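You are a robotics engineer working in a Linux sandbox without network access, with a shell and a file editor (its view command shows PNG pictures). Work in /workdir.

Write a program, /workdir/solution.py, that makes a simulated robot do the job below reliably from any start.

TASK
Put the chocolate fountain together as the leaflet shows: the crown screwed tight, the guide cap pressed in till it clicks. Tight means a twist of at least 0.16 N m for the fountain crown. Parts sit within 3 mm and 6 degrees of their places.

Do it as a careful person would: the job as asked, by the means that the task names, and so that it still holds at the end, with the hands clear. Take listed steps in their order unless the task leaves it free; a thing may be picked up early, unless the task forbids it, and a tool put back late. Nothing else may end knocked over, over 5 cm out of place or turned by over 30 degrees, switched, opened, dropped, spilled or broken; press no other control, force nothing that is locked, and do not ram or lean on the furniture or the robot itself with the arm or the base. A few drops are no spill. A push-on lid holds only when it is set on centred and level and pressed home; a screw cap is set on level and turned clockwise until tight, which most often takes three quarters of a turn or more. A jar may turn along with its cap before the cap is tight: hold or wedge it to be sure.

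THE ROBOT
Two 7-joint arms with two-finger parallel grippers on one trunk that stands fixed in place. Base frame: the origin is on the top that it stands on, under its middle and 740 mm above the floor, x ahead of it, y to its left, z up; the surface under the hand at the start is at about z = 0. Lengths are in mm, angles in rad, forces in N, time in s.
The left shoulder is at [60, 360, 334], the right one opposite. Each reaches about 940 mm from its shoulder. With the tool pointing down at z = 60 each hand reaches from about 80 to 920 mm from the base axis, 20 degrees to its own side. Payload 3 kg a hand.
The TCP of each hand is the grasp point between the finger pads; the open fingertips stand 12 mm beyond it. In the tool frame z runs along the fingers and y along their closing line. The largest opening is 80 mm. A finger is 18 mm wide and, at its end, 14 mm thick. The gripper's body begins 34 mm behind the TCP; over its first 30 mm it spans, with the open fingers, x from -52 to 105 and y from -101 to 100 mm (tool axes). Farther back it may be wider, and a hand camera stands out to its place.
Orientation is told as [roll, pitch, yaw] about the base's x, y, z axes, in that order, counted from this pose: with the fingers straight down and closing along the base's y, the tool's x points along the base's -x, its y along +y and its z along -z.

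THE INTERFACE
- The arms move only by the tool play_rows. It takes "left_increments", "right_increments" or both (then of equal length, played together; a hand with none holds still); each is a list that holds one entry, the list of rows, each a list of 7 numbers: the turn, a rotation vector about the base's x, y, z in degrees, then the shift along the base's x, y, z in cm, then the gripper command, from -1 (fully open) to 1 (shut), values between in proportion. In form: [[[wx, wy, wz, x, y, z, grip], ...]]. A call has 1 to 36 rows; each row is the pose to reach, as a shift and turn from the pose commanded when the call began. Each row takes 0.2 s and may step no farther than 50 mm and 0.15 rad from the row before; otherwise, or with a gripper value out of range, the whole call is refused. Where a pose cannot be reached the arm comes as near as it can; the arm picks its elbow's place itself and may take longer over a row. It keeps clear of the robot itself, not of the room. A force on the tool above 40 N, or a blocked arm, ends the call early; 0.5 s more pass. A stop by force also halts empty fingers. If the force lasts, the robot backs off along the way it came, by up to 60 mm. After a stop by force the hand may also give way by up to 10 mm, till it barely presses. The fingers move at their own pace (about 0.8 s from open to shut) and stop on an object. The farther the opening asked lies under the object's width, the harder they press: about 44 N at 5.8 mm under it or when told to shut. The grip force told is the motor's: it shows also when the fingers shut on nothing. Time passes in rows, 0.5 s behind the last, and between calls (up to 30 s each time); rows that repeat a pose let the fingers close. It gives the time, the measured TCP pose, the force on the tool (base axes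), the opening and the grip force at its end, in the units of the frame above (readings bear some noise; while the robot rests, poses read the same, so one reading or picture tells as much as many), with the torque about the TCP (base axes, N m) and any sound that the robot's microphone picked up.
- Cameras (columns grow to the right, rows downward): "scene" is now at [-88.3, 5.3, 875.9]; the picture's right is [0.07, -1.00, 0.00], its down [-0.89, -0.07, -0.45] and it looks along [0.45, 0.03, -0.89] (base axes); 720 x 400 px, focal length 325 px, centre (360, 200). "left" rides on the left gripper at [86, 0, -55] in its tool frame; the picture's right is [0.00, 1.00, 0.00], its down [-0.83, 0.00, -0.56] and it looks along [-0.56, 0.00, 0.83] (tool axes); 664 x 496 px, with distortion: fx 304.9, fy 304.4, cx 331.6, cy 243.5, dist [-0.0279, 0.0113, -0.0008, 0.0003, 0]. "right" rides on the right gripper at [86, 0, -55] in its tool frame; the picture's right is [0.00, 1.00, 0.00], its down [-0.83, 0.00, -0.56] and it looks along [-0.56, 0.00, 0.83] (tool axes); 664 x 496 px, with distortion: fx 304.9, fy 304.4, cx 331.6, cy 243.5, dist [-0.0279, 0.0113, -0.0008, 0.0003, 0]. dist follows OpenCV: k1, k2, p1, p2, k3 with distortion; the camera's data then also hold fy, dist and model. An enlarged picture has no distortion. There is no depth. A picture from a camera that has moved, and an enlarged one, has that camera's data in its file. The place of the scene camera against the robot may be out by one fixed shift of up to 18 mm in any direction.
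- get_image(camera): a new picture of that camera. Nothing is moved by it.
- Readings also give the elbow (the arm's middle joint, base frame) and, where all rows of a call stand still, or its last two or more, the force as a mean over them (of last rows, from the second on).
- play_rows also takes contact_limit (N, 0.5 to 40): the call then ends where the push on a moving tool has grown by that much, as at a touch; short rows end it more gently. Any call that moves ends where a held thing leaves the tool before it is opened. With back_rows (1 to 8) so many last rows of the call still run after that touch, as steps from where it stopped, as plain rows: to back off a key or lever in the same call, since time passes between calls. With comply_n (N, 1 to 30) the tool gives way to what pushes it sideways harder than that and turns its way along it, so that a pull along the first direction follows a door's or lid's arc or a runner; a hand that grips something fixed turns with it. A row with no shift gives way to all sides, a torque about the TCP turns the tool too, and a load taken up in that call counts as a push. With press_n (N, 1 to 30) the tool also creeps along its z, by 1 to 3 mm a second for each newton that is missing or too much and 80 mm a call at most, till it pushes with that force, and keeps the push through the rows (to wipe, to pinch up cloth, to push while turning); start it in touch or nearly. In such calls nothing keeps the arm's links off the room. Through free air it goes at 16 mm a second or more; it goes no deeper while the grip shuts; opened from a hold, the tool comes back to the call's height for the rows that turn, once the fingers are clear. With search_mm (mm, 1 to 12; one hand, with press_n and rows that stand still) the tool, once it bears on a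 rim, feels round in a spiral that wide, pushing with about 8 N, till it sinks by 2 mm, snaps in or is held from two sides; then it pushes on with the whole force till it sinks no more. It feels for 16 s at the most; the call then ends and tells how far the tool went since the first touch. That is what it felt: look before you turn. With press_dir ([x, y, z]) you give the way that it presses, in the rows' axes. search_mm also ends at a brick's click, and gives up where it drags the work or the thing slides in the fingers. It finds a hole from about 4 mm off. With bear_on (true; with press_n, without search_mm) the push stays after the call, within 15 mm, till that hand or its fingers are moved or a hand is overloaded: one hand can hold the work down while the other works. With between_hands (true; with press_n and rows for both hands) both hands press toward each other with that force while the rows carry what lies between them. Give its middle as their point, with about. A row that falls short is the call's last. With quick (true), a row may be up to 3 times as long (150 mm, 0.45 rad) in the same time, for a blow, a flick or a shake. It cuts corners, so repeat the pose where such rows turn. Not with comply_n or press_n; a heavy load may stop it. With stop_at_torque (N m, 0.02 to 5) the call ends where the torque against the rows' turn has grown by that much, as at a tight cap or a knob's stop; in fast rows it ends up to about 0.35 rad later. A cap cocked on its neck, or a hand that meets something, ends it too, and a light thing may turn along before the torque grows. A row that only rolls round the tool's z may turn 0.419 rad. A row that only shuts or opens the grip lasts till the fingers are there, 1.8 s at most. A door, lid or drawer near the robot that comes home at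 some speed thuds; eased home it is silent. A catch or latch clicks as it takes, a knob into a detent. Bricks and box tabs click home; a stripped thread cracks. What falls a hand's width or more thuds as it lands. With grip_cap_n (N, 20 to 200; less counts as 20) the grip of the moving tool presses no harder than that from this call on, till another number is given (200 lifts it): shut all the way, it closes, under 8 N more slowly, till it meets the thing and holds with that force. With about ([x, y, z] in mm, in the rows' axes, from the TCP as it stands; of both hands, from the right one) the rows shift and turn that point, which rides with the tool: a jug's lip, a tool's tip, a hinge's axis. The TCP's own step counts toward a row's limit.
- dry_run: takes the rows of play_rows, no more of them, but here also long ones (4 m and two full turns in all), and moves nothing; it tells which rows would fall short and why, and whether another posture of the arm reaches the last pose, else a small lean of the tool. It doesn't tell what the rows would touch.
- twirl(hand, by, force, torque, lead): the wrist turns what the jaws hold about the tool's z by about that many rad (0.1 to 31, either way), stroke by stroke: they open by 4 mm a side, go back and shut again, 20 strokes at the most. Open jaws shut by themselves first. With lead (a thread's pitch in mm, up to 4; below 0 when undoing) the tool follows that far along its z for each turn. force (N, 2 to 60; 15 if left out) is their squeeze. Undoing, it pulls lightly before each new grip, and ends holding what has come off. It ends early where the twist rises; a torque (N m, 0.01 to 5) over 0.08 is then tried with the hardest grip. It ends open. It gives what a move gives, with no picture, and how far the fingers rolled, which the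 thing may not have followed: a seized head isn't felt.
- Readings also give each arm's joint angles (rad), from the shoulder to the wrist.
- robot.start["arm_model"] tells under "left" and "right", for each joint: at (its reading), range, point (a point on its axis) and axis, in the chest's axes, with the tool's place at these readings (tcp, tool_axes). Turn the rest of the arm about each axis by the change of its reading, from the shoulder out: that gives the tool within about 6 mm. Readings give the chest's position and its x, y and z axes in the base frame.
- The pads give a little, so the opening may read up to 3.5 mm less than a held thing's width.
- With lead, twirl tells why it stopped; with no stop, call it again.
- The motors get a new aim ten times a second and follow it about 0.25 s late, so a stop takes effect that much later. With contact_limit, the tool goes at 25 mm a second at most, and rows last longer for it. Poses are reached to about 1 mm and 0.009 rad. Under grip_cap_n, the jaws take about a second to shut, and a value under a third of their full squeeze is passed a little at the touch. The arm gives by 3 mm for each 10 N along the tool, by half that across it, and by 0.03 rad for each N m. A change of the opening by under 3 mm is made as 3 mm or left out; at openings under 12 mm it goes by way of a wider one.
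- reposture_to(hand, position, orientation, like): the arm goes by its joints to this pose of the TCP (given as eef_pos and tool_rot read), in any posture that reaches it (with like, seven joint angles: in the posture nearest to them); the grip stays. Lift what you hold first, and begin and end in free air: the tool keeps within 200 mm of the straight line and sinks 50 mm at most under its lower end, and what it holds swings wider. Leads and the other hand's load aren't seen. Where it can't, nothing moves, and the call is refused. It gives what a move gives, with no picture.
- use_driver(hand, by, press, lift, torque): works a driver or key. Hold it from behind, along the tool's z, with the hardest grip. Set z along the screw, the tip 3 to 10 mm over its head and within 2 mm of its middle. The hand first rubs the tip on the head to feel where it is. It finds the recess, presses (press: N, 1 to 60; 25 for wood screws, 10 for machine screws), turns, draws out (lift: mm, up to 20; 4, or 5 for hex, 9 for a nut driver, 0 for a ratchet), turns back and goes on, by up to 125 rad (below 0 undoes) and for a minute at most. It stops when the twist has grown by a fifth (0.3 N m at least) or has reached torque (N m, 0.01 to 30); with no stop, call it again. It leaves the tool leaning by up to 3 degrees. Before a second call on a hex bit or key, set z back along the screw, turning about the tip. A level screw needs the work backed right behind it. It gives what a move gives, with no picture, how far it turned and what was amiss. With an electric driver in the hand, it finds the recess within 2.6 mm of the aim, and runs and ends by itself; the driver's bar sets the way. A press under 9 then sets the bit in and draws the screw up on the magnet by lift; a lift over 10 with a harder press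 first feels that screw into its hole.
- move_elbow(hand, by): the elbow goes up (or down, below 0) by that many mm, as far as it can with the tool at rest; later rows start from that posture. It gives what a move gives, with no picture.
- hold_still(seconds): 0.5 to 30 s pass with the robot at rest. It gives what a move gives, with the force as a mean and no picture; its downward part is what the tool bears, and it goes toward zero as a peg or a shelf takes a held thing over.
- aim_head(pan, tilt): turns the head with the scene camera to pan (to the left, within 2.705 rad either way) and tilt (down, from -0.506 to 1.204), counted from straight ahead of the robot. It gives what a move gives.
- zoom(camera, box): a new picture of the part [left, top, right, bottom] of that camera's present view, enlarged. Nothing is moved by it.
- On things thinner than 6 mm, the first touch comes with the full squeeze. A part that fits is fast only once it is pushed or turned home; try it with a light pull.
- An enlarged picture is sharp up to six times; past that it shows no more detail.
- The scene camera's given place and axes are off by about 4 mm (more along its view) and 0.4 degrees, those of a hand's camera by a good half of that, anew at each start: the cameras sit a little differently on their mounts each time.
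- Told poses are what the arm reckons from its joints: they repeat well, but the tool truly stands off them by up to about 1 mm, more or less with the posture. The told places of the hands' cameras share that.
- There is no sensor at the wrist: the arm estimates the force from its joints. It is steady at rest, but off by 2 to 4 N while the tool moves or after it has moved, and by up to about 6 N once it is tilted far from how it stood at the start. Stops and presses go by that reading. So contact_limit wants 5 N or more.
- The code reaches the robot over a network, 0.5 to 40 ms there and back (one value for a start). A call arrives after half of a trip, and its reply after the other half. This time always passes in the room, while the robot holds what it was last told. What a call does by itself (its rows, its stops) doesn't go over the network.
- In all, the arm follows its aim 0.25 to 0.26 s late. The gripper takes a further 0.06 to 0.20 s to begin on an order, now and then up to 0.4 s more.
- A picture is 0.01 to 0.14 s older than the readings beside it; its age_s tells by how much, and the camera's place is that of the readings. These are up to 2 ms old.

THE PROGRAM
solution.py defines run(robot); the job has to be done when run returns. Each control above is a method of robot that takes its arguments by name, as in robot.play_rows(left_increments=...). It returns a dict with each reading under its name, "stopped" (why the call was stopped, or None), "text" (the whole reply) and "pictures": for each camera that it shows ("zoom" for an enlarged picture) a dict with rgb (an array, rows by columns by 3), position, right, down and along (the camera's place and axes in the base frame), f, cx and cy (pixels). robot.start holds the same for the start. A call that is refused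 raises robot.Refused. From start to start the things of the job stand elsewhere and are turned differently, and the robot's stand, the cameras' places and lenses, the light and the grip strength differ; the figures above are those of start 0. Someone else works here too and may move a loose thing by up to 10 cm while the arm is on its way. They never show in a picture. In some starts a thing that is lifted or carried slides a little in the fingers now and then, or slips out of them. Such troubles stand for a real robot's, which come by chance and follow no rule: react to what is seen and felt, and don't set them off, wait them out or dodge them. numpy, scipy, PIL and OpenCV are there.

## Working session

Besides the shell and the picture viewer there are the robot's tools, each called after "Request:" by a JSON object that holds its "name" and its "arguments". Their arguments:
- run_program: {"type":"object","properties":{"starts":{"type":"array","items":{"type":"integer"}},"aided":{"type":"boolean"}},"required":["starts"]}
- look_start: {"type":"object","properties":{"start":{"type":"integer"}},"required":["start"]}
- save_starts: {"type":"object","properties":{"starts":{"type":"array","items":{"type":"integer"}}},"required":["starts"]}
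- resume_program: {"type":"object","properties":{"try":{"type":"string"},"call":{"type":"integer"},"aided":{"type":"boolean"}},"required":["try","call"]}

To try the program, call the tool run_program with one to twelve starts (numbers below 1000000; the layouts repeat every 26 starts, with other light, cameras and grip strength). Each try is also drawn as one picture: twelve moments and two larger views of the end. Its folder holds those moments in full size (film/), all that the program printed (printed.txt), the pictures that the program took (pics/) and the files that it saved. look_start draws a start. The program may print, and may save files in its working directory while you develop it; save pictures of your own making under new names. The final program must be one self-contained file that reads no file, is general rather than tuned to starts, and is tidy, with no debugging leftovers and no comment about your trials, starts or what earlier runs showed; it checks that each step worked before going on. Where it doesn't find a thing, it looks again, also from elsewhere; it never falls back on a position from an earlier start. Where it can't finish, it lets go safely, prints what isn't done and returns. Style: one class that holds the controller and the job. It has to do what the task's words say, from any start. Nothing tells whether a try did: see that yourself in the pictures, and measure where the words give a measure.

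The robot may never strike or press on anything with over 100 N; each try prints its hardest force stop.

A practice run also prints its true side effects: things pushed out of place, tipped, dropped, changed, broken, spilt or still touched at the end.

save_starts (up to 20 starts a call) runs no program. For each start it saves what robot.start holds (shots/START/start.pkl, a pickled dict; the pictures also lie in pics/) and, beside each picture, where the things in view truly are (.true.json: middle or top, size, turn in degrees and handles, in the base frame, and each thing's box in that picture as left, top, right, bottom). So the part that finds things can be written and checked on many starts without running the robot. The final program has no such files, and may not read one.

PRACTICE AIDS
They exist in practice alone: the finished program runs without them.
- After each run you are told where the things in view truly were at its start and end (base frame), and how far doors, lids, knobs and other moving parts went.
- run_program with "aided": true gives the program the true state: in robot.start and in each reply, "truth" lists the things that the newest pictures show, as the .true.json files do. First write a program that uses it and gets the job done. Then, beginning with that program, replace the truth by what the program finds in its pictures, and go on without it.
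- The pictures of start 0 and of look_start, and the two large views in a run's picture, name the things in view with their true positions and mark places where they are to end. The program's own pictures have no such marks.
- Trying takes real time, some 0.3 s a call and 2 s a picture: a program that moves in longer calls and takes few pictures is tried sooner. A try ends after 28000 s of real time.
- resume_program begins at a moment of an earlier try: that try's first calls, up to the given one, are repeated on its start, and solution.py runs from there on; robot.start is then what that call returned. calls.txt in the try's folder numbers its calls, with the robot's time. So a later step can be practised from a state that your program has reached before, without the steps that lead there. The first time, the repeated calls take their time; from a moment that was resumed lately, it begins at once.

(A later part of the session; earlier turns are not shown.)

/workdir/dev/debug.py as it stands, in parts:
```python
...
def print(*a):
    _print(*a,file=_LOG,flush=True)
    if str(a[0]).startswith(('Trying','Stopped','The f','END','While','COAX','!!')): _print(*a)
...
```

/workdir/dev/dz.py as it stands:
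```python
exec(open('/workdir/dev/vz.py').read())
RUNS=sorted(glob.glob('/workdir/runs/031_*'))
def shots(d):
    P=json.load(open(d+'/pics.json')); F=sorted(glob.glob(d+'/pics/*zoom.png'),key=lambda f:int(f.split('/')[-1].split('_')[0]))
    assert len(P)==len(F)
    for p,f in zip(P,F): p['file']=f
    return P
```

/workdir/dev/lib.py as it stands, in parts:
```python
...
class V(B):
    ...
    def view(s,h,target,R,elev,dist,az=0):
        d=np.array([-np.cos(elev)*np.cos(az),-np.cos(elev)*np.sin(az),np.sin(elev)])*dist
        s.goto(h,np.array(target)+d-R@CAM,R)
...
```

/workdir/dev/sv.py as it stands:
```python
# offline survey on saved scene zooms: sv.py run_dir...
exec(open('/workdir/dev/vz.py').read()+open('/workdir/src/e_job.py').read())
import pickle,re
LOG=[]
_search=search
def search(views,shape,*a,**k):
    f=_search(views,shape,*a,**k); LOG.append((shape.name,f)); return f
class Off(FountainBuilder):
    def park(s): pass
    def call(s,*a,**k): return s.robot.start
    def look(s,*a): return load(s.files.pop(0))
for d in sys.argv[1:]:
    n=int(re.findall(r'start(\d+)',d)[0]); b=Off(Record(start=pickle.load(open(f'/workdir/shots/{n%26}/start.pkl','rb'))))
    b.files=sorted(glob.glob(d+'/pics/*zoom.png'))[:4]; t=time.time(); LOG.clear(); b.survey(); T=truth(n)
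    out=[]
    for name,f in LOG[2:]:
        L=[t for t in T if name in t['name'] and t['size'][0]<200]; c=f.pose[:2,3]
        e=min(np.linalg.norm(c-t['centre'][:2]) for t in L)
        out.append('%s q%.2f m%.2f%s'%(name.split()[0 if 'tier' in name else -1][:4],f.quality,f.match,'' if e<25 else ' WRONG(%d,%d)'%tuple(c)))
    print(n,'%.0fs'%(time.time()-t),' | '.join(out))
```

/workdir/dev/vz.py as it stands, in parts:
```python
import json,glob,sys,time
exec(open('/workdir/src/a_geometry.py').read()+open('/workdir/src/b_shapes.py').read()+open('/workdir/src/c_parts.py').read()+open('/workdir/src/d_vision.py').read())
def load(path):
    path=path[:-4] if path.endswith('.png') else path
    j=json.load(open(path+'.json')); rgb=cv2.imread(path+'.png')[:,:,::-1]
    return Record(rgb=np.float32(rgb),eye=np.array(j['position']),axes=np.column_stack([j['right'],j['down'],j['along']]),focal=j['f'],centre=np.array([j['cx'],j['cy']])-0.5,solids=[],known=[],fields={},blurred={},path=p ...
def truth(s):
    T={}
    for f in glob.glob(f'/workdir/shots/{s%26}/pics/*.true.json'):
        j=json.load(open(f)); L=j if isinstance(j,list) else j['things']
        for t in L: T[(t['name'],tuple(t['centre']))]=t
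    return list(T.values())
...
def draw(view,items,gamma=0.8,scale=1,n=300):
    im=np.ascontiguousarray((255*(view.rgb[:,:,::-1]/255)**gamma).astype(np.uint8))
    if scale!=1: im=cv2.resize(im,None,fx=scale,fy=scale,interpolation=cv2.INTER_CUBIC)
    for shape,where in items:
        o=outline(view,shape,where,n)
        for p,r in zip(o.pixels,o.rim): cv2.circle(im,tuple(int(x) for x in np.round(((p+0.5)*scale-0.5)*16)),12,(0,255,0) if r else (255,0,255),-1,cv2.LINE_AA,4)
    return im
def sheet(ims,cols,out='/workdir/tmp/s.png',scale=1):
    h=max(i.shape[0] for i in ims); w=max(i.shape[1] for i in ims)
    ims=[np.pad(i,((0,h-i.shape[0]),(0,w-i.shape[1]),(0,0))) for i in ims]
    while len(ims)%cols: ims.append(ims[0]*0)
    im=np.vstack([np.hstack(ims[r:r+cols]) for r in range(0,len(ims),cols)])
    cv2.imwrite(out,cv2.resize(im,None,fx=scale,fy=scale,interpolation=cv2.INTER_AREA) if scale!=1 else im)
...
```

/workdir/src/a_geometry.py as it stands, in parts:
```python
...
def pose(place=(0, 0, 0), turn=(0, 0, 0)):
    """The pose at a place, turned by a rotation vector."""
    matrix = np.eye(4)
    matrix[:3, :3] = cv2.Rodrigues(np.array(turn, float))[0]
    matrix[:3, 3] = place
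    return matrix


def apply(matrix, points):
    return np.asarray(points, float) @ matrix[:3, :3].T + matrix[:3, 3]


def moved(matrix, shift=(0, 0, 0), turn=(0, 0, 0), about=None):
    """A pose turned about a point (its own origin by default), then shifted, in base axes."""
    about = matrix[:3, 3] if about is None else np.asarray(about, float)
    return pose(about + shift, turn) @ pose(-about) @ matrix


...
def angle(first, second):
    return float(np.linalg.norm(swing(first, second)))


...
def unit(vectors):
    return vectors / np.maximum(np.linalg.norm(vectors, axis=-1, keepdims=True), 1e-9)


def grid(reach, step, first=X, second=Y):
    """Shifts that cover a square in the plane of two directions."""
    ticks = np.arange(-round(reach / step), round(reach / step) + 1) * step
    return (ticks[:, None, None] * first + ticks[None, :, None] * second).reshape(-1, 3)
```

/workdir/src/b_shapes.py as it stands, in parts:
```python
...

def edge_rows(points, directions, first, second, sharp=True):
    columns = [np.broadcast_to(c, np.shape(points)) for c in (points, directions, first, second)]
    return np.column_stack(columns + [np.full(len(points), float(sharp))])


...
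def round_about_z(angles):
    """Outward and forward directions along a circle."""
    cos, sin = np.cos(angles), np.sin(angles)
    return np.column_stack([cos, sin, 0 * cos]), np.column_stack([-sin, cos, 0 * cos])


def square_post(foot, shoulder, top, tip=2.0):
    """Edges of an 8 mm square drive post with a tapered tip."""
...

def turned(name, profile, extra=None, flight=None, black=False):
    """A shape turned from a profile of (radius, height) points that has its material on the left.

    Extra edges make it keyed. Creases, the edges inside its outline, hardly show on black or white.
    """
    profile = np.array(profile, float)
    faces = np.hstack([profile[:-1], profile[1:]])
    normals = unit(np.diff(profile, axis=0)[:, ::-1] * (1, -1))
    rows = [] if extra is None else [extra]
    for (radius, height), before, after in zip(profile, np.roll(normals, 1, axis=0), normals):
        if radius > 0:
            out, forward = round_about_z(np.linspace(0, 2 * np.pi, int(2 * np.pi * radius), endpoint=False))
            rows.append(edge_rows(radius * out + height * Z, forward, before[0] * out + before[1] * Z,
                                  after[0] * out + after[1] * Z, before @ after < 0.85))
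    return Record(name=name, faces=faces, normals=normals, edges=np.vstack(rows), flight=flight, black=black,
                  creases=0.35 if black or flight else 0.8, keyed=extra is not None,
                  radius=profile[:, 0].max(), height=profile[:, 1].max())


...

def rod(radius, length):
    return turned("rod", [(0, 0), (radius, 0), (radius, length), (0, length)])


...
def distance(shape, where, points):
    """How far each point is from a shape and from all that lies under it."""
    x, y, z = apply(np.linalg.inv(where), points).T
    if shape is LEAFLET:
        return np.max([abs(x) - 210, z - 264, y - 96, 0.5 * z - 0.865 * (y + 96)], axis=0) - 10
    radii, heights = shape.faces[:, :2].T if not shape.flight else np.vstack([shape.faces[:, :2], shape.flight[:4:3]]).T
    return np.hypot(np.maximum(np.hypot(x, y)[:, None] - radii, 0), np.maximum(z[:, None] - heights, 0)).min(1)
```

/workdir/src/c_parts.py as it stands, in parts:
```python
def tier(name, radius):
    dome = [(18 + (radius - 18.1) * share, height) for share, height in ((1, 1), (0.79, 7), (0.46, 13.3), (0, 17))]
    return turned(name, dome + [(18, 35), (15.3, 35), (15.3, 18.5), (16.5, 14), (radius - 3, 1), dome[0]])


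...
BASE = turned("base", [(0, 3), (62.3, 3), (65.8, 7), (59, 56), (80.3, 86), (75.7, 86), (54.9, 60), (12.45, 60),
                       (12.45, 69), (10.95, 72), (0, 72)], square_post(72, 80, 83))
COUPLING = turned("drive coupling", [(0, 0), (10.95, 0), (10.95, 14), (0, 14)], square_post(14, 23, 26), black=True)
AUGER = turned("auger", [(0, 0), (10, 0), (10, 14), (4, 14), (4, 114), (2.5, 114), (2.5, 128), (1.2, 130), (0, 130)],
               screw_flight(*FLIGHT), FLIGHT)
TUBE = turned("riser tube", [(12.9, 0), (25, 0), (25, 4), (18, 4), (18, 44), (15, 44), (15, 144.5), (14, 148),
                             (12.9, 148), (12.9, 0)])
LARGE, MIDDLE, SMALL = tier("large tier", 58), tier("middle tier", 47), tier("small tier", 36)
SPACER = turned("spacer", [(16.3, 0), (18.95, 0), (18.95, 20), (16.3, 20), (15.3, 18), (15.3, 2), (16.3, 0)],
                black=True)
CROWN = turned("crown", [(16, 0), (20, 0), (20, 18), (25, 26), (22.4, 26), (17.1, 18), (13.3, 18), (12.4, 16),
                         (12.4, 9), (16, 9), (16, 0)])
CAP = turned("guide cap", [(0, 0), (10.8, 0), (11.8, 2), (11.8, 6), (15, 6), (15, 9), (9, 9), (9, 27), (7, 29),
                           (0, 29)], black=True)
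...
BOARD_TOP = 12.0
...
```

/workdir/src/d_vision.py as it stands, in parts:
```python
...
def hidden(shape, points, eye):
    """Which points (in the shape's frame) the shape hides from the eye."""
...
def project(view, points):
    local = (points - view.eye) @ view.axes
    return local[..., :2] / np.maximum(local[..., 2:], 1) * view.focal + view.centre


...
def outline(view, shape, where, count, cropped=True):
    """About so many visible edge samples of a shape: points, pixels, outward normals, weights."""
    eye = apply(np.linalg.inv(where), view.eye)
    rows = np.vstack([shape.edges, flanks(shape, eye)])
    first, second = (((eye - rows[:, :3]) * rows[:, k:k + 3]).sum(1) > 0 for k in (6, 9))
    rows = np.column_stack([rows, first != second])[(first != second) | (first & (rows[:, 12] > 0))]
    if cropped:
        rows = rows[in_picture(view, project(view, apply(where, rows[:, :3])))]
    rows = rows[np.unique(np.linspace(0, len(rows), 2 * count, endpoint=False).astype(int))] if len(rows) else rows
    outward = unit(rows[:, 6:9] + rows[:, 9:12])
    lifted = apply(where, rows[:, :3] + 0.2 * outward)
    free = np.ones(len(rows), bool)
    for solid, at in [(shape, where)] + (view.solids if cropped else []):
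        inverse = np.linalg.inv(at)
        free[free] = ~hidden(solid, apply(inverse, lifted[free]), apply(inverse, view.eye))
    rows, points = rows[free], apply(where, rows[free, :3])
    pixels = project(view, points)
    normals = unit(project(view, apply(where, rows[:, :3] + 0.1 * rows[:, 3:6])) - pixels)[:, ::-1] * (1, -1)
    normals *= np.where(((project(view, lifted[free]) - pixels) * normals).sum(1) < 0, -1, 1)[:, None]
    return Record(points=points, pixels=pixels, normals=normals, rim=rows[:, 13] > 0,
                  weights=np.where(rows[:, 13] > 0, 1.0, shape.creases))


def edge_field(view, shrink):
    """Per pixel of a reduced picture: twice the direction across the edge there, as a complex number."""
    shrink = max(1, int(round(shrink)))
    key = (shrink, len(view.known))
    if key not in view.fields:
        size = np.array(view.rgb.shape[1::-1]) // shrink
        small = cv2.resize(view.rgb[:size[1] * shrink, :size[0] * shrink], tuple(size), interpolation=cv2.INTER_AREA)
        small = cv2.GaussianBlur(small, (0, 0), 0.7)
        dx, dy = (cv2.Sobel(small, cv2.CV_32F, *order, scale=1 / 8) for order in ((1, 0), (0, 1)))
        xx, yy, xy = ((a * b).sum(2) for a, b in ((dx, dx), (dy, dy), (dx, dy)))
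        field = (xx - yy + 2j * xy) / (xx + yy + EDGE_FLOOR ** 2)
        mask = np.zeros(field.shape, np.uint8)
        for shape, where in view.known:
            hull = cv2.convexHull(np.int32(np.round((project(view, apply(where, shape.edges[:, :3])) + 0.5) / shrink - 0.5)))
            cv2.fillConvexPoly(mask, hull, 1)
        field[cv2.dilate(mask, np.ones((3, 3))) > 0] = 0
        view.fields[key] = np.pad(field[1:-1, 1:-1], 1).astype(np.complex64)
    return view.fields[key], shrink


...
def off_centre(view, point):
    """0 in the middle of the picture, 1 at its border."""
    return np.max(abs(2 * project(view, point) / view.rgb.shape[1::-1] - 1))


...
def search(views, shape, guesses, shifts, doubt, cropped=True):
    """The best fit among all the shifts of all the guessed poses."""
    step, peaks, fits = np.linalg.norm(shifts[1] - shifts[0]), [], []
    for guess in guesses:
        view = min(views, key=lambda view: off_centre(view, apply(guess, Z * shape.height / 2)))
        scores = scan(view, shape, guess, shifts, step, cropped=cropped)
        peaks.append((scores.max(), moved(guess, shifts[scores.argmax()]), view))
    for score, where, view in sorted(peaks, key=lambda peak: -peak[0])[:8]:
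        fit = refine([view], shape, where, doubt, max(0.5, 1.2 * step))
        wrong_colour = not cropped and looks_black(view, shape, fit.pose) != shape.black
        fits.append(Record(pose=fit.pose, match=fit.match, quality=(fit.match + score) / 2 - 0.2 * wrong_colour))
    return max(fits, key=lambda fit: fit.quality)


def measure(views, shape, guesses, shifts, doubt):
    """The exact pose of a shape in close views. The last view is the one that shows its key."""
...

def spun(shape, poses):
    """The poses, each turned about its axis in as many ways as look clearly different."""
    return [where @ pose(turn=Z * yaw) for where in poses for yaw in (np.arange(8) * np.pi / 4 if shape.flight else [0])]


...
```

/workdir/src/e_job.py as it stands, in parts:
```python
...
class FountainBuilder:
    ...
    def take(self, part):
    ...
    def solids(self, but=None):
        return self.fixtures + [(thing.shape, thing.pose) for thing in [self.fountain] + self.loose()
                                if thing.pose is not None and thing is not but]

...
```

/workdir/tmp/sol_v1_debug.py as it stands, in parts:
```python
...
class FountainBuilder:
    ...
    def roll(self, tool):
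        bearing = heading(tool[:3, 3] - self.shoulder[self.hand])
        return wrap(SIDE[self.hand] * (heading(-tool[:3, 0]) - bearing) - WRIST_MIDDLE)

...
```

View /workdir/tmp/s.png

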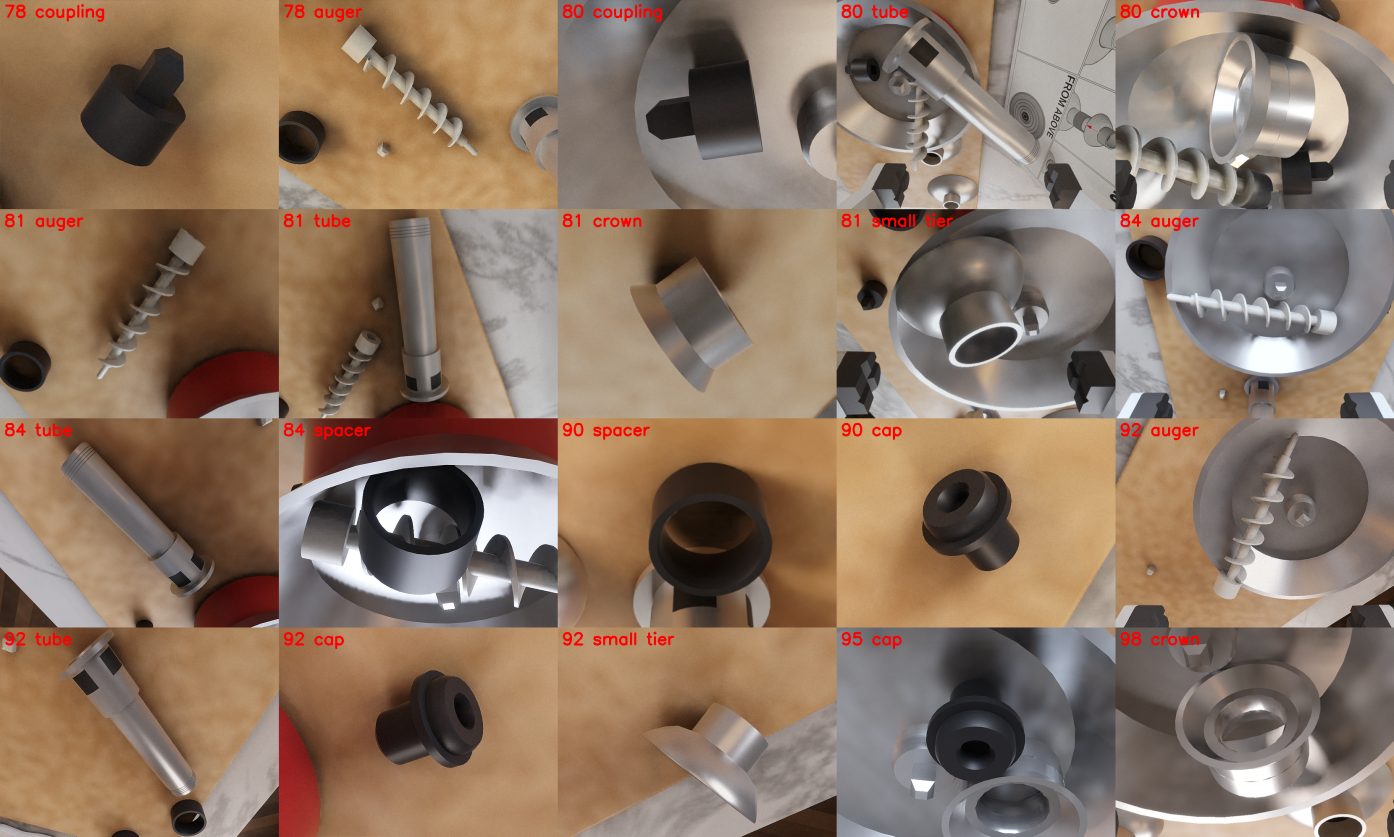

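View /workdir/tmp/s2.png

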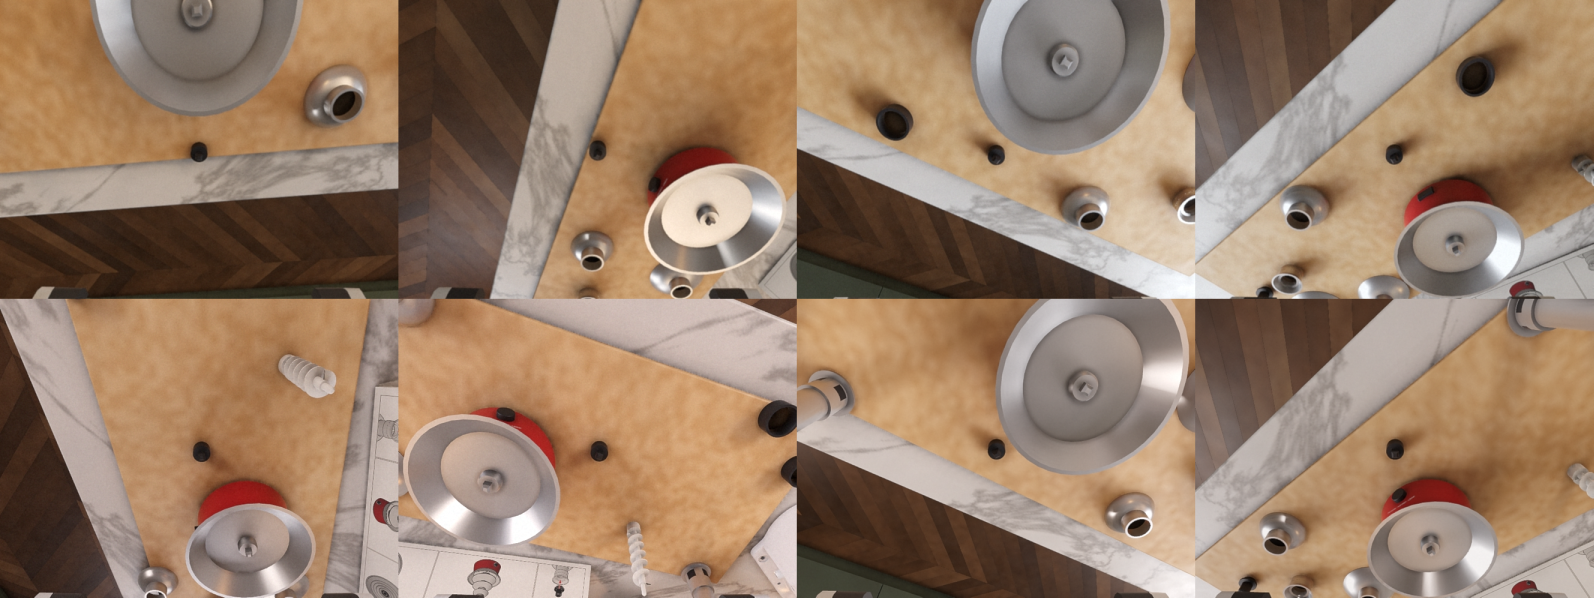

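```bash
cd /workdir; export OMP_NUM_THREADS=1; cp -r src tmp/src_v3; python3 - <<'E'
import re
p='src/d_vision.py'; s=open(p).read()
old=s[s.index('    outward = unit(rows[:, 6:9] + rows[:, 9:12])'):s.index('def edge_field')]
new='''    lifted = rows[:, :3] + 0.2 * unit(rows[:, 6:9] + rows[:, 9:12])
    free = ~hidden(shape, lifted, eye)
    for solid, at in view.solids if cropped else []:
        inverse = np.linalg.inv(at)
        free[free] = ~hidden(solid, apply(inverse @ where, lifted[free]), apply(inverse, view.eye))
    rows, lifted = rows[free], lifted[free]
    points, rim = apply(where, rows[:, :3]), rows[:, 13] > 0
    if shape.black:
        rim[rim] = ~hidden(shape, lifted[rim], 2 * lifted[rim] - eye)
    pixels = project(view, points)
    normals = unit(project(view, apply(where, rows[:, :3] + 0.1 * rows[:, 3:6])) - pixels)[:, ::-1] * (1, -1)
    normals *= np.where(((project(view, apply(where, lifted)) - pixels) * normals).sum(1) < 0, -1, 1)[:, None]
    inner = shape.creases * (0.4 if shape.black and not cropped else 1)
    return Record(points=points, pixels=pixels, normals=normals, rim=rim, weights=np.where(rim, 1.0, inner))


'''
s=s.replace(old,new); open(p,'w').write(s)
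E
cat > tmp/t1.py <<'E'
exec(open('/workdir/dev/dz.py').read())
if len(sys.argv)>1: exec(open('/workdir/tmp/src_v3/d_vision.py').read())
for d in RUNS:
    out=[]
    for p in [p for p in shots(d) if p['tag']=='coupling'][1:]:
        v=load(p['file']); T=[t for t in p['truth'] if 'coupling' in t['name']]
        if not T: out.append('none'); continue
        c=np.array(T[0]['centre']); t=time.time()
        f=search([v],COUPLING,[pose((c[0]+7,c[1]-5,12))],grid(50,2.5),(5,3,0.02,0.3),cropped=False)
        out.append('q%.2f m%.2f e%.0f %.2fs'%(f.quality,f.match,np.linalg.norm(f.pose[:2,3]-c[:2]),time.time()-t))
    print(d[-2:],out)
E
python3 tmp/t1.py old; echo; python3 tmp/t1.py; python3 dev/sv.py runs/031_start{92,78,98,81,80,84,90,95} | cut -c1-330
```

```text
78 ['q0.61 m0.71 e1 0.07s', 'q0.36 m0.51 e7 0.06s']
80 ['q0.63 m0.79 e3 0.06s', 'q0.49 m0.42 e6 0.06s']
81 ['q0.50 m0.53 e5 0.06s', 'q0.45 m0.44 e4 0.05s']
84 ['q0.47 m0.52 e1 0.06s', 'q0.48 m0.44 e6 0.06s']
90 ['q0.48 m0.39 e3 0.07s', 'q0.65 m0.76 e4 0.06s']
92 ['q0.54 m0.56 e6 0.07s', 'q0.62 m0.67 e1 0.06s']
95 ['q0.49 m0.43 e5 0.06s', 'q0.51 m0.47 e1 0.05s']
98 ['q0.48 m0.47 e7 0.07s', 'q0.63 m0.73 e2 0.06s']

78 ['q0.74 m0.73 e1 0.07s', 'q0.75 m0.76 e1 0.06s']
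80 ['q0.78 m0.82 e3 0.06s', 'q0.74 m0.75 e2 0.06s']
81 ['q0.79 m0.88 e3 0.06s', 'q0.77 m0.85 e3 0.06s']
84 ['q0.76 m0.86 e1 0.06s', 'q0.77 m0.86 e1 0.06s']
90 ['q0.73 m0.74 e4 0.06s', 'q0.78 m0.82 e4 0.06s']
92 ['q0.72 m0.71 e2 0.06s', 'q0.76 m0.75 e1 0.06s']
95 ['q0.75 m0.78 e5 0.06s', 'q0.70 m0.68 e5 0.06s']
98 ['q0.72 m0.74 e3 0.06s', 'q0.75 m0.74 e2 0.06s']
92 16s base q0.78 m0.90 | tube q0.82 m0.90 | larg q0.80 m0.87 | midd q0.84 m0.90 | smal q0.81 m0.91 | auge q0.73 m0.92 | crow q0.82 m0.92 | spac q0.90 m0.94 | spac q0.89 m0.92 | cap q0.90 m0.93 | coup q0.76 m0.76
78 21s base q0.85 m0.90 | tube q0.66 m0.74 | larg q0.92 m0.93 | midd q0.89 m0.94 | smal q0.82 m0.88 | auge q0.77 m0.93 | crow q0.81 m0.86 | spac q0.87 m0.85 | spac q0.33 m0.52 WRONG(806,-223) | cap q0.92 m0.95 | coup q0.75 m0.78 | tube q0.68 m0.77 | spac q0.91 m0.97
98 19s base q0.64 m0.66 | tube q0.82 m0.95 | larg q0.79 m0.83 | midd q0.82 m0.90 | smal q0.79 m0.85 | auge q0.75 m0.94 | crow q0.83 m0.92 | spac q0.72 m0.97 | spac q0.71 m0.97 | cap q0.88 m0.93 | coup q0.41 m0.76 WRONG(552,-38) | base q0.64 m0.66 | coup q0.38 m0.74 WRONG(583,279)
81 16s base q0.87 m0.95 | tube q0.87 m0.93 | larg q0.89 m0.96 | midd q0.87 m0.90 | smal q0.76 m0.81 | auge q0.78 m0.92 | crow q0.76 m0.81 | spac q0.85 m0.85 | spac q0.85 m0.88 | cap q0.89 m0.90 | coup q0.26 m0.55 WRONG(350,-435) | coup q0.33 m0.58 WRONG(344,-99)
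80 14s base q0.87 m0.95 | tube q0.85 m0.93 | larg q0.88 m0.94 | midd q0.86 m0.94 | smal q0.76 m0.85 | auge q0.75 m0.91 | crow q0.88 m0.93 | spac q0.96 m0.97 | spac q0.77 m0.99 | cap q0.90 m0.93 | coup q0.78 m0.88
84 15s base q0.88 m0.95 | tube q0.87 m0.94 | larg q0.83 m0.89 | midd q0.88 m0.96 | smal q0.77 m0.84 | auge q0.74 m0.93 | crow q0.86 m0.91 | spac q0.87 m0.90 | spac q0.87 m0.92 | cap q0.86 m0.91 | coup q0.26 m0.60 WRONG(437,-445) | coup q0.35 m0.62 WRONG(332,-96)
90 17s base q0.85 m0.96 | tube q0.88 m0.94 | larg q0.87 m0.93 | midd q0.89 m0.95 | smal q0.81 m0.84 | auge q0.74 m0.89 | crow q0.85 m0.91 | spac q0.74 m0.97 | spac q0.73 m0.96 | cap q0.90 m0.94 | coup q0.30 m0.65 WRONG(421,-224) | coup q0.38 m0.69 WRONG(341,122)
95 21s base q0.62 m0.66 | tube q0.83 m0.93 | larg q0.86 m0.95 | midd q0.62 m0.72 | smal q0.73 m0.79 | auge q0.79 m0.91 | crow q0.82 m0.91 | spac q0.92 m0.95 WRONG(625,-389) | spac q0.86 m0.92 | cap q0.91 m0.93 | coup q0.38 m0.76 WRONG(543,-30) | base q0.65 m0.69 | midd q0.80 m0.90 | coup q0.35 m0.66 WRONG(337,118)
```

```bash
cd /workdir; export OMP_NUM_THREADS=1; python3 - <<'E'
p='src/b_shapes.py'; s=open(p).read()
old=s[s.index('def turned('):s.index('def rod(')]
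new='''def turned(name, profile, extra=None, flight=None, black=False, bowl=False):
    """A shape turned from a profile of (radius, height) points that has its material on the left.

    Extra edges make it keyed. Creases, the edges inside its outline, hardly show on black or white.
    Its relief is its height at each of RADII; only a bowl is wide enough to reach into.
    """
    profile = np.array(profile, float)
    normals = unit(np.diff(profile, axis=0)[:, ::-1] * (1, -1))
    rows = [] if extra is None else [extra]
    for (radius, height), before, after in zip(profile, np.roll(normals, 1, axis=0), normals):
        if radius > 0:
            out, forward = round_about_z(np.linspace(0, 2 * np.pi, int(2 * np.pi * radius), endpoint=False))
            rows.append(edge_rows(radius * out + height * Z, forward, before[0] * out + before[1] * Z,
                                  after[0] * out + after[1] * Z, before @ after < 0.85))
    edges, relief = np.vstack(rows), np.full(len(RADII), -np.inf)
    skin = np.vstack([*np.linspace(profile[:-1], profile[1:], 60),
                      np.column_stack([np.hypot(*edges[:, :2].T), edges[:, 2]])])
    np.maximum.at(relief, np.round(skin[:, 0] / RADII[1]).astype(int), skin[:, 1])
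    return Record(name=name, faces=np.hstack([profile[:-1], profile[1:]]), normals=normals, edges=edges,
                  relief=relief if bowl else np.maximum.accumulate(relief[::-1])[::-1], flight=flight, black=black,
                  creases=0.35 if black or flight else 0.8, keyed=extra is not None,
                  radius=profile[:, 0].max(), height=profile[:, 1].max())


def stacked(lower, upper, height):
    """One shape made of two that share their axis."""
    flight = upper.flight and tuple(np.add(upper.flight, (0, 0, height, height, 0, 0)))
    return Record(name="fountain", faces=np.vstack([lower.faces, upper.faces + (0, height, 0, height)]),
                  normals=np.vstack([lower.normals, upper.normals]),
                  edges=np.vstack([lower.edges, upper.edges + height * np.eye(13)[2]]),
                  relief=np.maximum(lower.relief, upper.relief + height), flight=flight, black=False,
                  creases=upper.creases, keyed=upper.keyed and not flight,
                  radius=lower.radius, height=max(lower.height, height + upper.height))


'''
s=s.replace(old,new)
s=s.replace('''def edge_rows(''','''RADII = np.arange(0, 84, 2)


def edge_rows(''',1)
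old=s[s.index('    radii, heights = shape.faces'):s.index('def tier(')]
s=s.replace(old,'''    solid = np.isfinite(shape.relief)
    return np.hypot(np.hypot(x, y)[:, None] - RADII[solid], np.maximum(z[:, None] - shape.relief[solid], 0)).min(1)


''')
open(p,'w').write(s)
p='src/c_parts.py'; s=open(p).read()
s=s.replace("square_post(72, 80, 83))","square_post(72, 80, 83), bowl=True)")
open(p,'w').write(s)
p='src/d_vision.py'; s=open(p).read()
s=s.rstrip('\n')+'''


def fallen(shape, places, fountain):
    """Poses of a part that has come down at one of these places, on the board or on the fountain."""
    poses, slender = [], shape.height > 3 * shape.radius
    for x, y, *_ in places:
        beside = np.hypot(*(fountain.pose[:2, 3] - (x, y))) > 110
        for tilt in np.radians((0, 30, 55, 80, 105, 135, 180) if not slender else (92,) if beside else (0, 78, 92, 104)):
            count = 1 + int((63 if slender else 14) * np.sin(tilt))
            for axis in round_about_z(np.arange(count) * 2 * np.pi / count)[0]:
                where = pose((x, y, 0), axis * tilt) @ pose(-Z * shape.height / 2)
                points = apply(where, shape.edges[::9, :3])
                ring = np.linalg.norm(points[:, :2] - fountain.pose[:2, 3], axis=1) / RADII[1]
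                ground = fountain.pose[2, 3] + fountain.shape.relief.take(ring.astype(int), mode="clip")
                poses.append(moved(where, Z * (np.maximum(ground, BOARD_TOP) - points[:, 2]).max()))
    return spun(shape, poses, 3)

'''
s=s.replace('''def spun(shape, poses):
    """The poses, each turned about its axis in as many ways as look clearly different."""
    return [where @ pose(turn=Z * yaw) for where in poses for yaw in (np.arange(8) * np.pi / 4 if shape.flight else [0])]''','''def spun(shape, poses, ways=8):
    """The poses; those of the auger turned about its axis in several ways, as each looks different."""
    yaws = np.arange(ways if shape.flight else 1) * 2 * np.pi / ways
    return [where @ pose(turn=Z * yaw) for where in poses for yaw in yaws]''')
open(p,'w').write(s)
E
cat > tmp/t2.py <<'E'
exec(open('/workdir/dev/dz.py').read())
SH={'coupling':COUPLING,'auger':AUGER,'tube':TUBE,'spacer':SPACER,'crown':CROWN,'cap':CAP,'small tier':SMALL,'middle tier':MIDDLE,'large tier':LARGE}
import re
for d in RUNS[int(sys.argv[1])::2]:
    drops={m[0]:(np.array(m[1].split(),float),np.array(eval(m[2])),int(m[3])) for m in re.findall(r'drop (.*) row .* from \[(.*)\] -> (\[.*\]) tilt (\d+)',open(d+'/log.txt').read())}
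    for p in shots(d):
        if not p['tag'].startswith('over') or p['tag'][5:] not in drops: continue
        key=p['tag'][5:]; frm,c,tilt=drops[key]; shape=SH[key]
        b=[t for t in truth(int(d[-2:])) if 'base' in t['name']][0]
        F=Record(shape=BASE,pose=pose((*b['centre'][:2],12)))
        if tilt<5 and c[2]-shape.height/2<15: continue
        v=load(p['file']); inpan=np.linalg.norm((c-F.pose[:3,3])[:2])<80
        for t in p['truth']:
            for k,sh in SH.items():
                if k in t['name'] and t['tilt']==0 and np.linalg.norm(np.array(t['centre'])-c)>3 and t['centre'][2]-sh.height/2<15: v.known.append((sh,pose((*t['centre'][:2],12))))
        t=time.time()
        if inpan:
            places=F.pose[:3,3]+50*round_about_z(np.arange(6)*np.pi/3)[0]; g=fallen(shape,places,F); sh=grid(30,2.5)
        else:
            v.known.append((BASE,F.pose)); places=frm+grid(100,100); g=fallen(shape,places,Record(shape=BASE,pose=pose((5000,0,0)))); sh=grid(52,2.5)
        f=search([v],shape,g,sh,(5,5,0.2,0.5),cropped=False)
        cc=apply(f.pose,Z*shape.height/2)
        print(d[-2:],key,'PAN' if inpan else '','tilt',tilt,'-> q%.2f m%.2f'%(f.quality,f.match),'err',np.round(cc-c),'tilt %.0f'%np.degrees(angle(f.pose[:3,2],Z)),'n',len(g),'%.0fs'%(time.time()-t),'off %.1f'%off_centre(v,c),flush=True)
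E
(python3 tmp/t2.py 0 > tmp/o0.txt 2>&1 & python3 tmp/t2.py 1 > tmp/o1.txt 2>&1; wait); cat tmp/o0.txt tmp/o1.txt
```

```text
Traceback (most recent call last):
  File "/workdir/tmp/t2.py", line 20, in <module>
    v.known.append((BASE,F.pose)); places=frm+grid(100,100); g=fallen(shape,places,Record(shape=BASE,pose=pose((5000,0,0)))); sh=grid(52,2.5)
                                                               ^^^^^^
NameError: name 'fallen' is not defined
Traceback (most recent call last):
  File "/workdir/tmp/t2.py", line 18, in <module>
    places=F.pose[:3,3]+50*round_about_z(np.arange(6)*np.pi/3)[0]; g=fallen(shape,places,F); sh=grid(30,2.5)
                                                                     ^^^^^^
NameError: name 'fallen' is not definedTraceback (most recent call last):
  File "<stdin>", line 44, in <module>
ValueError: substring not found
```

```bash
cd /workdir; wc -l src/*; tail -n 12 src/b_shapes.py | head -5; head -n 8 src/c_parts.py; grep -n "^def " src/a_geometry.py src/b_shapes.py src/c_parts.py | cut -c1-60
```

```text
   67 src/a_geometry.py
  100 src/b_shapes.py
   90 src/c_parts.py
  222 src/d_vision.py
  619 src/e_job.py
 1098 total
    return np.stack(np.meshgrid(*ticks), -1).reshape(-1, 3)


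def distance(shape, where, points):
    """How far each point is from a shape and from all that lies under it."""
def tier(name, radius):
    dome = [(18 + (radius - 18.1) * share, height) for share, height in ((1, 1), (0.79, 7), (0.46, 13.3), (0, 17))]
    return turned(name, dome + [(18, 35), (15.3, 35), (15.3, 18.5), (16.5, 14), (radius - 3, 1), dome[0]])


FLIGHT = (11, 4, 18, 111.7, 17.1, 2)
BASE = turned("base", [(0, 3), (62.3, 3), (65.8, 7), (59, 56), (80.3, 86), (75.7, 86), (54.9, 60), (12.45, 60),
                       (12.45, 69), (10.95, 72), (0, 72)], square_post(72, 80, 83))
src/a_geometry.py:18:def pose(place=(0, 0, 0), turn=(0, 0, 0
src/a_geometry.py:26:def apply(matrix, points):
src/a_geometry.py:30:def moved(matrix, shift=(0, 0, 0), turn
src/a_geometry.py:36:def turn_between(start, end):
src/a_geometry.py:40:def swing(start, end):
src/a_geometry.py:47:def angle(first, second):
src/a_geometry.py:51:def heading(vector):
src/a_geometry.py:55:def wrap(value, period=2 * np.pi):
src/a_geometry.py:59:def unit(vectors):
src/a_geometry.py:63:def grid(reach, step, first=X, second=Y
src/b_shapes.py:5:def edge_rows(points, directions, first, s
src/b_shapes.py:10:def straight_edge(start, end, first, seco
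src/b_shapes.py:17:def round_about_z(angles):
src/b_shapes.py:23:def square_post(foot, shoulder, top, tip=
src/b_shapes.py:36:def screw_flight(radius, core, foot, top,
src/b_shapes.py:47:def turned(name, profile, extra=None, fli
src/b_shapes.py:66:def stacked(lower, upper, height):
src/b_shapes.py:75:def rod(radius, length):
src/b_shapes.py:79:def frame(name, loops):
src/b_shapes.py:86:def box(low, high, spacing=12):
src/b_shapes.py:92:def distance(shape, where, points):
src/c_parts.py:1:def tier(name, radius):
src/c_parts.py:51:def tool_yaw(arm, place, roll):
src/c_parts.py:55:def roll_of(arm, tool):
src/c_parts.py:59:def stance(arm, where, height, roll, lean=
src/c_parts.py:65:def wrist_of(arm, tool):
src/c_parts.py:69:def strain(arm, tool):
src/c_parts.py:75:def arc(arm, start, end):
```

```bash
cd /workdir; export OMP_NUM_THREADS=1; python3 - <<'E'
p='src/b_shapes.py'; s=open(p).read()
old=s[s.index('def turned('):s.index('def rod(')]
new='''def turned(name, profile, extra=None, flight=None, black=False, bowl=False):
    """A shape turned from a profile of (radius, height) points that has its material on the left.

    Extra edges make it keyed. Creases, the edges inside its outline, hardly show on black or white.
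    Its relief is its height at each of RADII; only a bowl is wide enough to reach into.
    """
    profile = np.array(profile, float)
    normals = unit(np.diff(profile, axis=0)[:, ::-1] * (1, -1))
    rows = [] if extra is None else [extra]
    for (radius, height), before, after in zip(profile, np.roll(normals, 1, axis=0), normals):
        if radius > 0:
            out, forward = round_about_z(np.linspace(0, 2 * np.pi, int(2 * np.pi * radius), endpoint=False))
            rows.append(edge_rows(radius * out + height * Z, forward, before[0] * out + before[1] * Z,
                                  after[0] * out + after[1] * Z, before @ after < 0.85))
    edges, relief = np.vstack(rows), np.full(len(RADII), -np.inf)
    skin = np.vstack([*np.linspace(profile[:-1], profile[1:], 60),
                      np.column_stack([np.hypot(*edges[:, :2].T), edges[:, 2]])])
    np.maximum.at(relief, np.round(skin[:, 0] / RADII[1]).astype(int), skin[:, 1])
    return Record(name=name, faces=np.hstack([profile[:-1], profile[1:]]), normals=normals, edges=edges,
                  relief=relief if bowl else np.maximum.accumulate(relief[::-1])[::-1], flight=flight, black=black,
                  creases=0.35 if black or flight else 0.8, keyed=extra is not None,
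                  radius=profile[:, 0].max(), height=profile[:, 1].max())


def stacked(lower, upper, height):
    """One shape made of two that share their axis."""
    flight = upper.flight and tuple(np.add(upper.flight, (0, 0, height, height, 0, 0)))
    return Record(name="fountain", faces=np.vstack([lower.faces, upper.faces + (0, height, 0, height)]),
                  normals=np.vstack([lower.normals, upper.normals]),
                  edges=np.vstack([lower.edges, upper.edges + height * np.eye(13)[2]]),
                  relief=np.maximum(lower.relief, upper.relief + height), flight=flight, black=False,
                  creases=upper.creases, keyed=upper.keyed and not flight,
                  radius=lower.radius, height=max(lower.height, height + upper.height))


'''
s=s.replace(old,new)
s=s.replace('''def edge_rows(''','''RADII = np.arange(0, 84, 2)


def edge_rows(''',1)
s=s[:s.index('    radii, heights = shape.faces')]+'''    solid = np.isfinite(shape.relief)
    return np.hypot(np.hypot(x, y)[:, None] - RADII[solid], np.maximum(z[:, None] - shape.relief[solid], 0)).min(1)


'''
open(p,'w').write(s)
p='src/c_parts.py'; s=open(p).read()
s=s.replace("square_post(72, 80, 83))","square_post(72, 80, 83), bowl=True)")
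open(p,'w').write(s)
p='src/d_vision.py'; s=open(p).read()
s=s.rstrip('\n')+'''


def fallen(shape, places, fountain):
    """Poses of a part that has come down at one of these places, on the board or on the fountain."""
    poses, slender = [], shape.height > 3 * shape.radius
    for x, y, *_ in places:
        beside = np.hypot(*(fountain.pose[:2, 3] - (x, y))) > 110
        for tilt in np.radians((0, 30, 55, 80, 105, 135, 180) if not slender else (92,) if beside else (0, 78, 92, 104)):
            count = 1 + int((63 if slender else 14) * np.sin(tilt))
            for axis in round_about_z(np.arange(count) * 2 * np.pi / count)[0]:
                where = pose((x, y, 0), axis * tilt) @ pose(-Z * shape.height / 2)
                points = apply(where, shape.edges[::9, :3])
                ring = np.linalg.norm(points[:, :2] - fountain.pose[:2, 3], axis=1) / RADII[1]
                ground = fountain.pose[2, 3] + fountain.shape.relief.take(ring.astype(int), mode="clip")
                poses.append(moved(where, Z * (np.maximum(ground, BOARD_TOP) - points[:, 2]).max()))
    return spun(shape, poses, 3)

'''
s=s.replace('''def spun(shape, poses):
    """The poses, each turned about its axis in as many ways as look clearly different."""
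    return [where @ pose(turn=Z * yaw) for where in poses for yaw in (np.arange(8) * np.pi / 4 if shape.flight else [0])]''','''def spun(shape, poses, ways=8):
    """The poses; those of the auger turned about its axis in several ways, as each looks different."""
    yaws = np.arange(ways if shape.flight else 1) * 2 * np.pi / ways
    return [where @ pose(turn=Z * yaw) for where in poses for yaw in yaws]''')
open(p,'w').write(s)
E
(python3 tmp/t2.py 0 > tmp/o0.txt 2>&1 & python3 tmp/t2.py 1 > tmp/o1.txt 2>&1; wait); cat tmp/o0.txt tmp/o1.txt
```

```text
78 coupling  tilt 90 -> q0.77 m0.91 err [-4. -3.  1.] tilt 94 n 531 2s off 0.3
78 auger  tilt 90 -> q0.68 m0.88 err [-0.  2.  1.] tilt 91 n 1701 6s off 0.1
81 auger  tilt 90 -> q0.59 m0.83 err [ 1. -0. -0.] tilt 91 n 1701 9s off 0.1
81 tube  tilt 94 -> q0.70 m0.89 err [2. 0. 2.] tilt 95 n 567 3s off 0.5
81 crown  tilt 79 -> q0.71 m0.86 err [ 2.  2. -1.] tilt 78 n 531 2s off 0.0
81 small tier PAN tilt 23 -> q0.66 m0.80 err [ 1. -1.  2.] tilt 29 n 354 1s off 0.2
90 coupling  tilt 0 -> q0.87 m0.97 err [-2.  3. -2.] tilt 149 n 531 2s off 0.3
90 auger PAN tilt 0 -> q0.63 m0.79 err [-2.  3.  6.] tilt 1 n 3384 8s off 0.1
90 spacer  tilt 6 -> q0.70 m0.75 err [ 3.  4. -6.] tilt 6 n 531 2s off 0.3
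90 cap  tilt 108 -> q0.89 m0.96 err [ 3. -3. -5.] tilt 108 n 531 2s off 0.2
95 coupling  tilt 0 -> q0.92 m0.96 err [-6.  3. -2.] tilt 150 n 531 2s off 0.3
95 crown PAN tilt 0 -> q0.72 m0.78 err [-6.  6. 18.] tilt 3 n 354 1s off 0.2
95 cap PAN tilt 180 -> q0.75 m0.79 err [-2. -2. -0.] tilt 138 n 354 1s off 0.2
80 coupling PAN tilt 90 -> q0.51 m0.73 err [-5.  0.  4.] tilt 142 n 354 1s off 0.1
80 auger PAN tilt 0 -> q0.67 m0.89 err [0. 0. 3.] tilt 1 n 3384 10s off 0.1
80 tube PAN tilt 85 -> q0.56 m0.68 err [  4.   4. -13.] tilt 94 n 1128 4s off 0.5
80 crown PAN tilt 79 -> q0.60 m0.66 err [ -5. -53.  17.] tilt 57 n 354 1s off 0.3
84 auger PAN tilt 81 -> q0.53 m0.64 err [-4.  6. 18.] tilt 79 n 3384 10s off 0.3
84 tube  tilt 94 -> q0.76 m0.92 err [ 0.  1. -1.] tilt 94 n 567 2s off 0.3
84 spacer PAN tilt 90 -> q0.68 m0.77 err [0. 2. 1.] tilt 55 n 354 1s off 0.2
92 coupling  tilt 0 -> q0.93 m0.93 err [-4. -0.  0.] tilt 171 n 531 2s off 0.2
92 auger PAN tilt 105 -> q0.60 m0.86 err [-2.  5.  6.] tilt 102 n 3384 7s off 0.3
92 tube  tilt 94 -> q0.74 m0.91 err [-0.  2.  0.] tilt 94 n 567 2s off 0.1
92 crown PAN tilt 0 -> q0.73 m0.75 err [-8.  7. 15.] tilt 1 n 354 1s off 0.2
92 cap  tilt 108 -> q0.72 m0.86 err [ 0.  2. -2.] tilt 107 n 531 2s off 0.2
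92 small tier  tilt 118 -> q0.60 m0.74 err [ -56. -128.    1.] tilt 132 n 531 2s off 0.2
98 coupling  tilt 0 -> q0.94 m0.94 err [-5. -2.  1.] tilt 171 n 531 2s off 0.2
98 crown PAN tilt 79 -> q0.57 m0.58 err [ 25. -92.  15.] tilt 81 n 354 1s off 0.2
98 cap PAN tilt 0 -> q0.84 m0.92 err [1. 2. 0.] tilt 2 n 354 1s off 0.2
```

```bash
cd /workdir; export OMP_NUM_THREADS=1; sed -i 's/sorted(peaks, key=lambda peak: -peak\[0\])\[:8\]/sorted(peaks, key=lambda peak: -peak[0])[:8 + min(len(peaks) \/\/ 7, 16)]/' src/d_vision.py
cat > tmp/t3.py <<'E'
exec(open('/workdir/dev/dz.py').read())
SH={'coupling':COUPLING,'auger':AUGER,'tube':TUBE,'spacer':SPACER,'crown':CROWN,'cap':CAP,'small tier':SMALL}
import re
ims=[]; rng=np.random.default_rng(1)
for d in RUNS:
    drops={m[0]:(np.array(m[1].split(),float),np.array(eval(m[2])),int(m[3])) for m in re.findall(r'drop (.*) row .* from \[(.*)\] -> (\[.*\]) tilt (\d+)',open(d+'/log.txt').read())}
    for p in shots(d):
        if not p['tag'].startswith('close'): continue
        key=p['tag'][6:]; frm,c,tilt=drops[key]; shape=SH[key]
        b=[t for t in truth(int(d[-2:])) if 'base' in t['name']][0]
        F=Record(shape=BASE,pose=pose((*b['centre'][:2],12)))
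        v=load(p['file']); v.solids.append((BASE,F.pose)); t=time.time()
        g=fallen(shape,[c+rng.normal(0,3,3)],F)
        f=search([v],shape,g,grid(14,2),(5,5,0.25,0.5)); f1=f
        f=measure([v],shape,[f.pose],grid(3,1),(3,3,0.1,0.2))
        cc=apply(f.pose,Z*shape.height/2)
        print(d[-2:],key,'tilt',tilt,'-> q%.2f m%.2f m%.2f'%(f1.quality,f1.match,f.match),'err',np.round(cc-c),'tilt %.0f'%np.degrees(angle(f.pose[:3,2],Z)),'n',len(g),'%.0fs'%(time.time()-t),flush=True)
        ims.append(draw(v,[(shape,f.pose)]))
sheet(ims,5,scale=0.42)
E
python3 tmp/t3.py
```

```text
78 coupling tilt 90 -> q0.73 m0.91 m0.91 err [-2. -3.  1.] tilt 90 n 59 1s
78 auger tilt 90 -> q0.65 m0.79 m0.80 err [-2.  5. -1.] tilt 89 n 189 2s
80 coupling tilt 90 -> q0.65 m0.85 m0.96 err [-6.  1.  2.] tilt 90 n 59 1s
80 tube tilt 85 -> q0.47 m0.52 m0.53 err [ 1.  0. -3.] tilt 90 n 188 1s
80 crown tilt 79 -> q0.47 m0.58 m0.59 err [-6. -5.  3.] tilt 56 n 59 1s
81 auger tilt 90 -> q0.63 m0.86 m0.84 err [ 1.  1. -0.] tilt 89 n 189 2s
81 tube tilt 94 -> q0.75 m0.92 m0.92 err [2. 1. 1.] tilt 94 n 63 1s
81 crown tilt 79 -> q0.74 m0.95 m0.95 err [1. 2. 1.] tilt 79 n 59 1s
81 small tier tilt 23 -> q0.59 m0.62 m0.83 err [1. 1. 1.] tilt 23 n 59 1s
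84 auger tilt 81 -> q0.48 m0.64 m0.71 err [-16.   3.  -3.] tilt 98 n 564 3s
84 tube tilt 94 -> q0.80 m0.94 m0.94 err [-0. -0.  0.] tilt 94 n 63 1s
84 spacer tilt 90 -> q0.58 m0.50 m0.43 err [ -3. -12.   4.] tilt 135 n 59 1s
90 spacer tilt 6 -> q0.84 m0.88 m0.88 err [-3.  2.  2.] tilt 6 n 59 1s
90 cap tilt 108 -> q0.90 m0.96 m0.96 err [ 1. -1.  0.] tilt 108 n 59 1s
92 auger tilt 105 -> q0.65 m0.80 m0.81 err [-2. -0.  1.] tilt 106 n 564 3s
92 tube tilt 94 -> q0.81 m0.92 m0.92 err [1. 2. 2.] tilt 94 n 63 1s
92 cap tilt 108 -> q0.85 m0.97 m0.97 err [-0.  3.  1.] tilt 109 n 59 1s
92 small tier tilt 118 -> q0.38 m0.42 m0.41 err [5. 0. 4.] tilt 106 n 59 1s
95 cap tilt 180 -> q0.81 m0.91 m0.91 err [-1.  0. -2.] tilt 180 n 59 1s
98 crown tilt 79 -> q0.67 m0.92 m0.91 err [ 0. -5.  5.] tilt 79 n 59 1s
```

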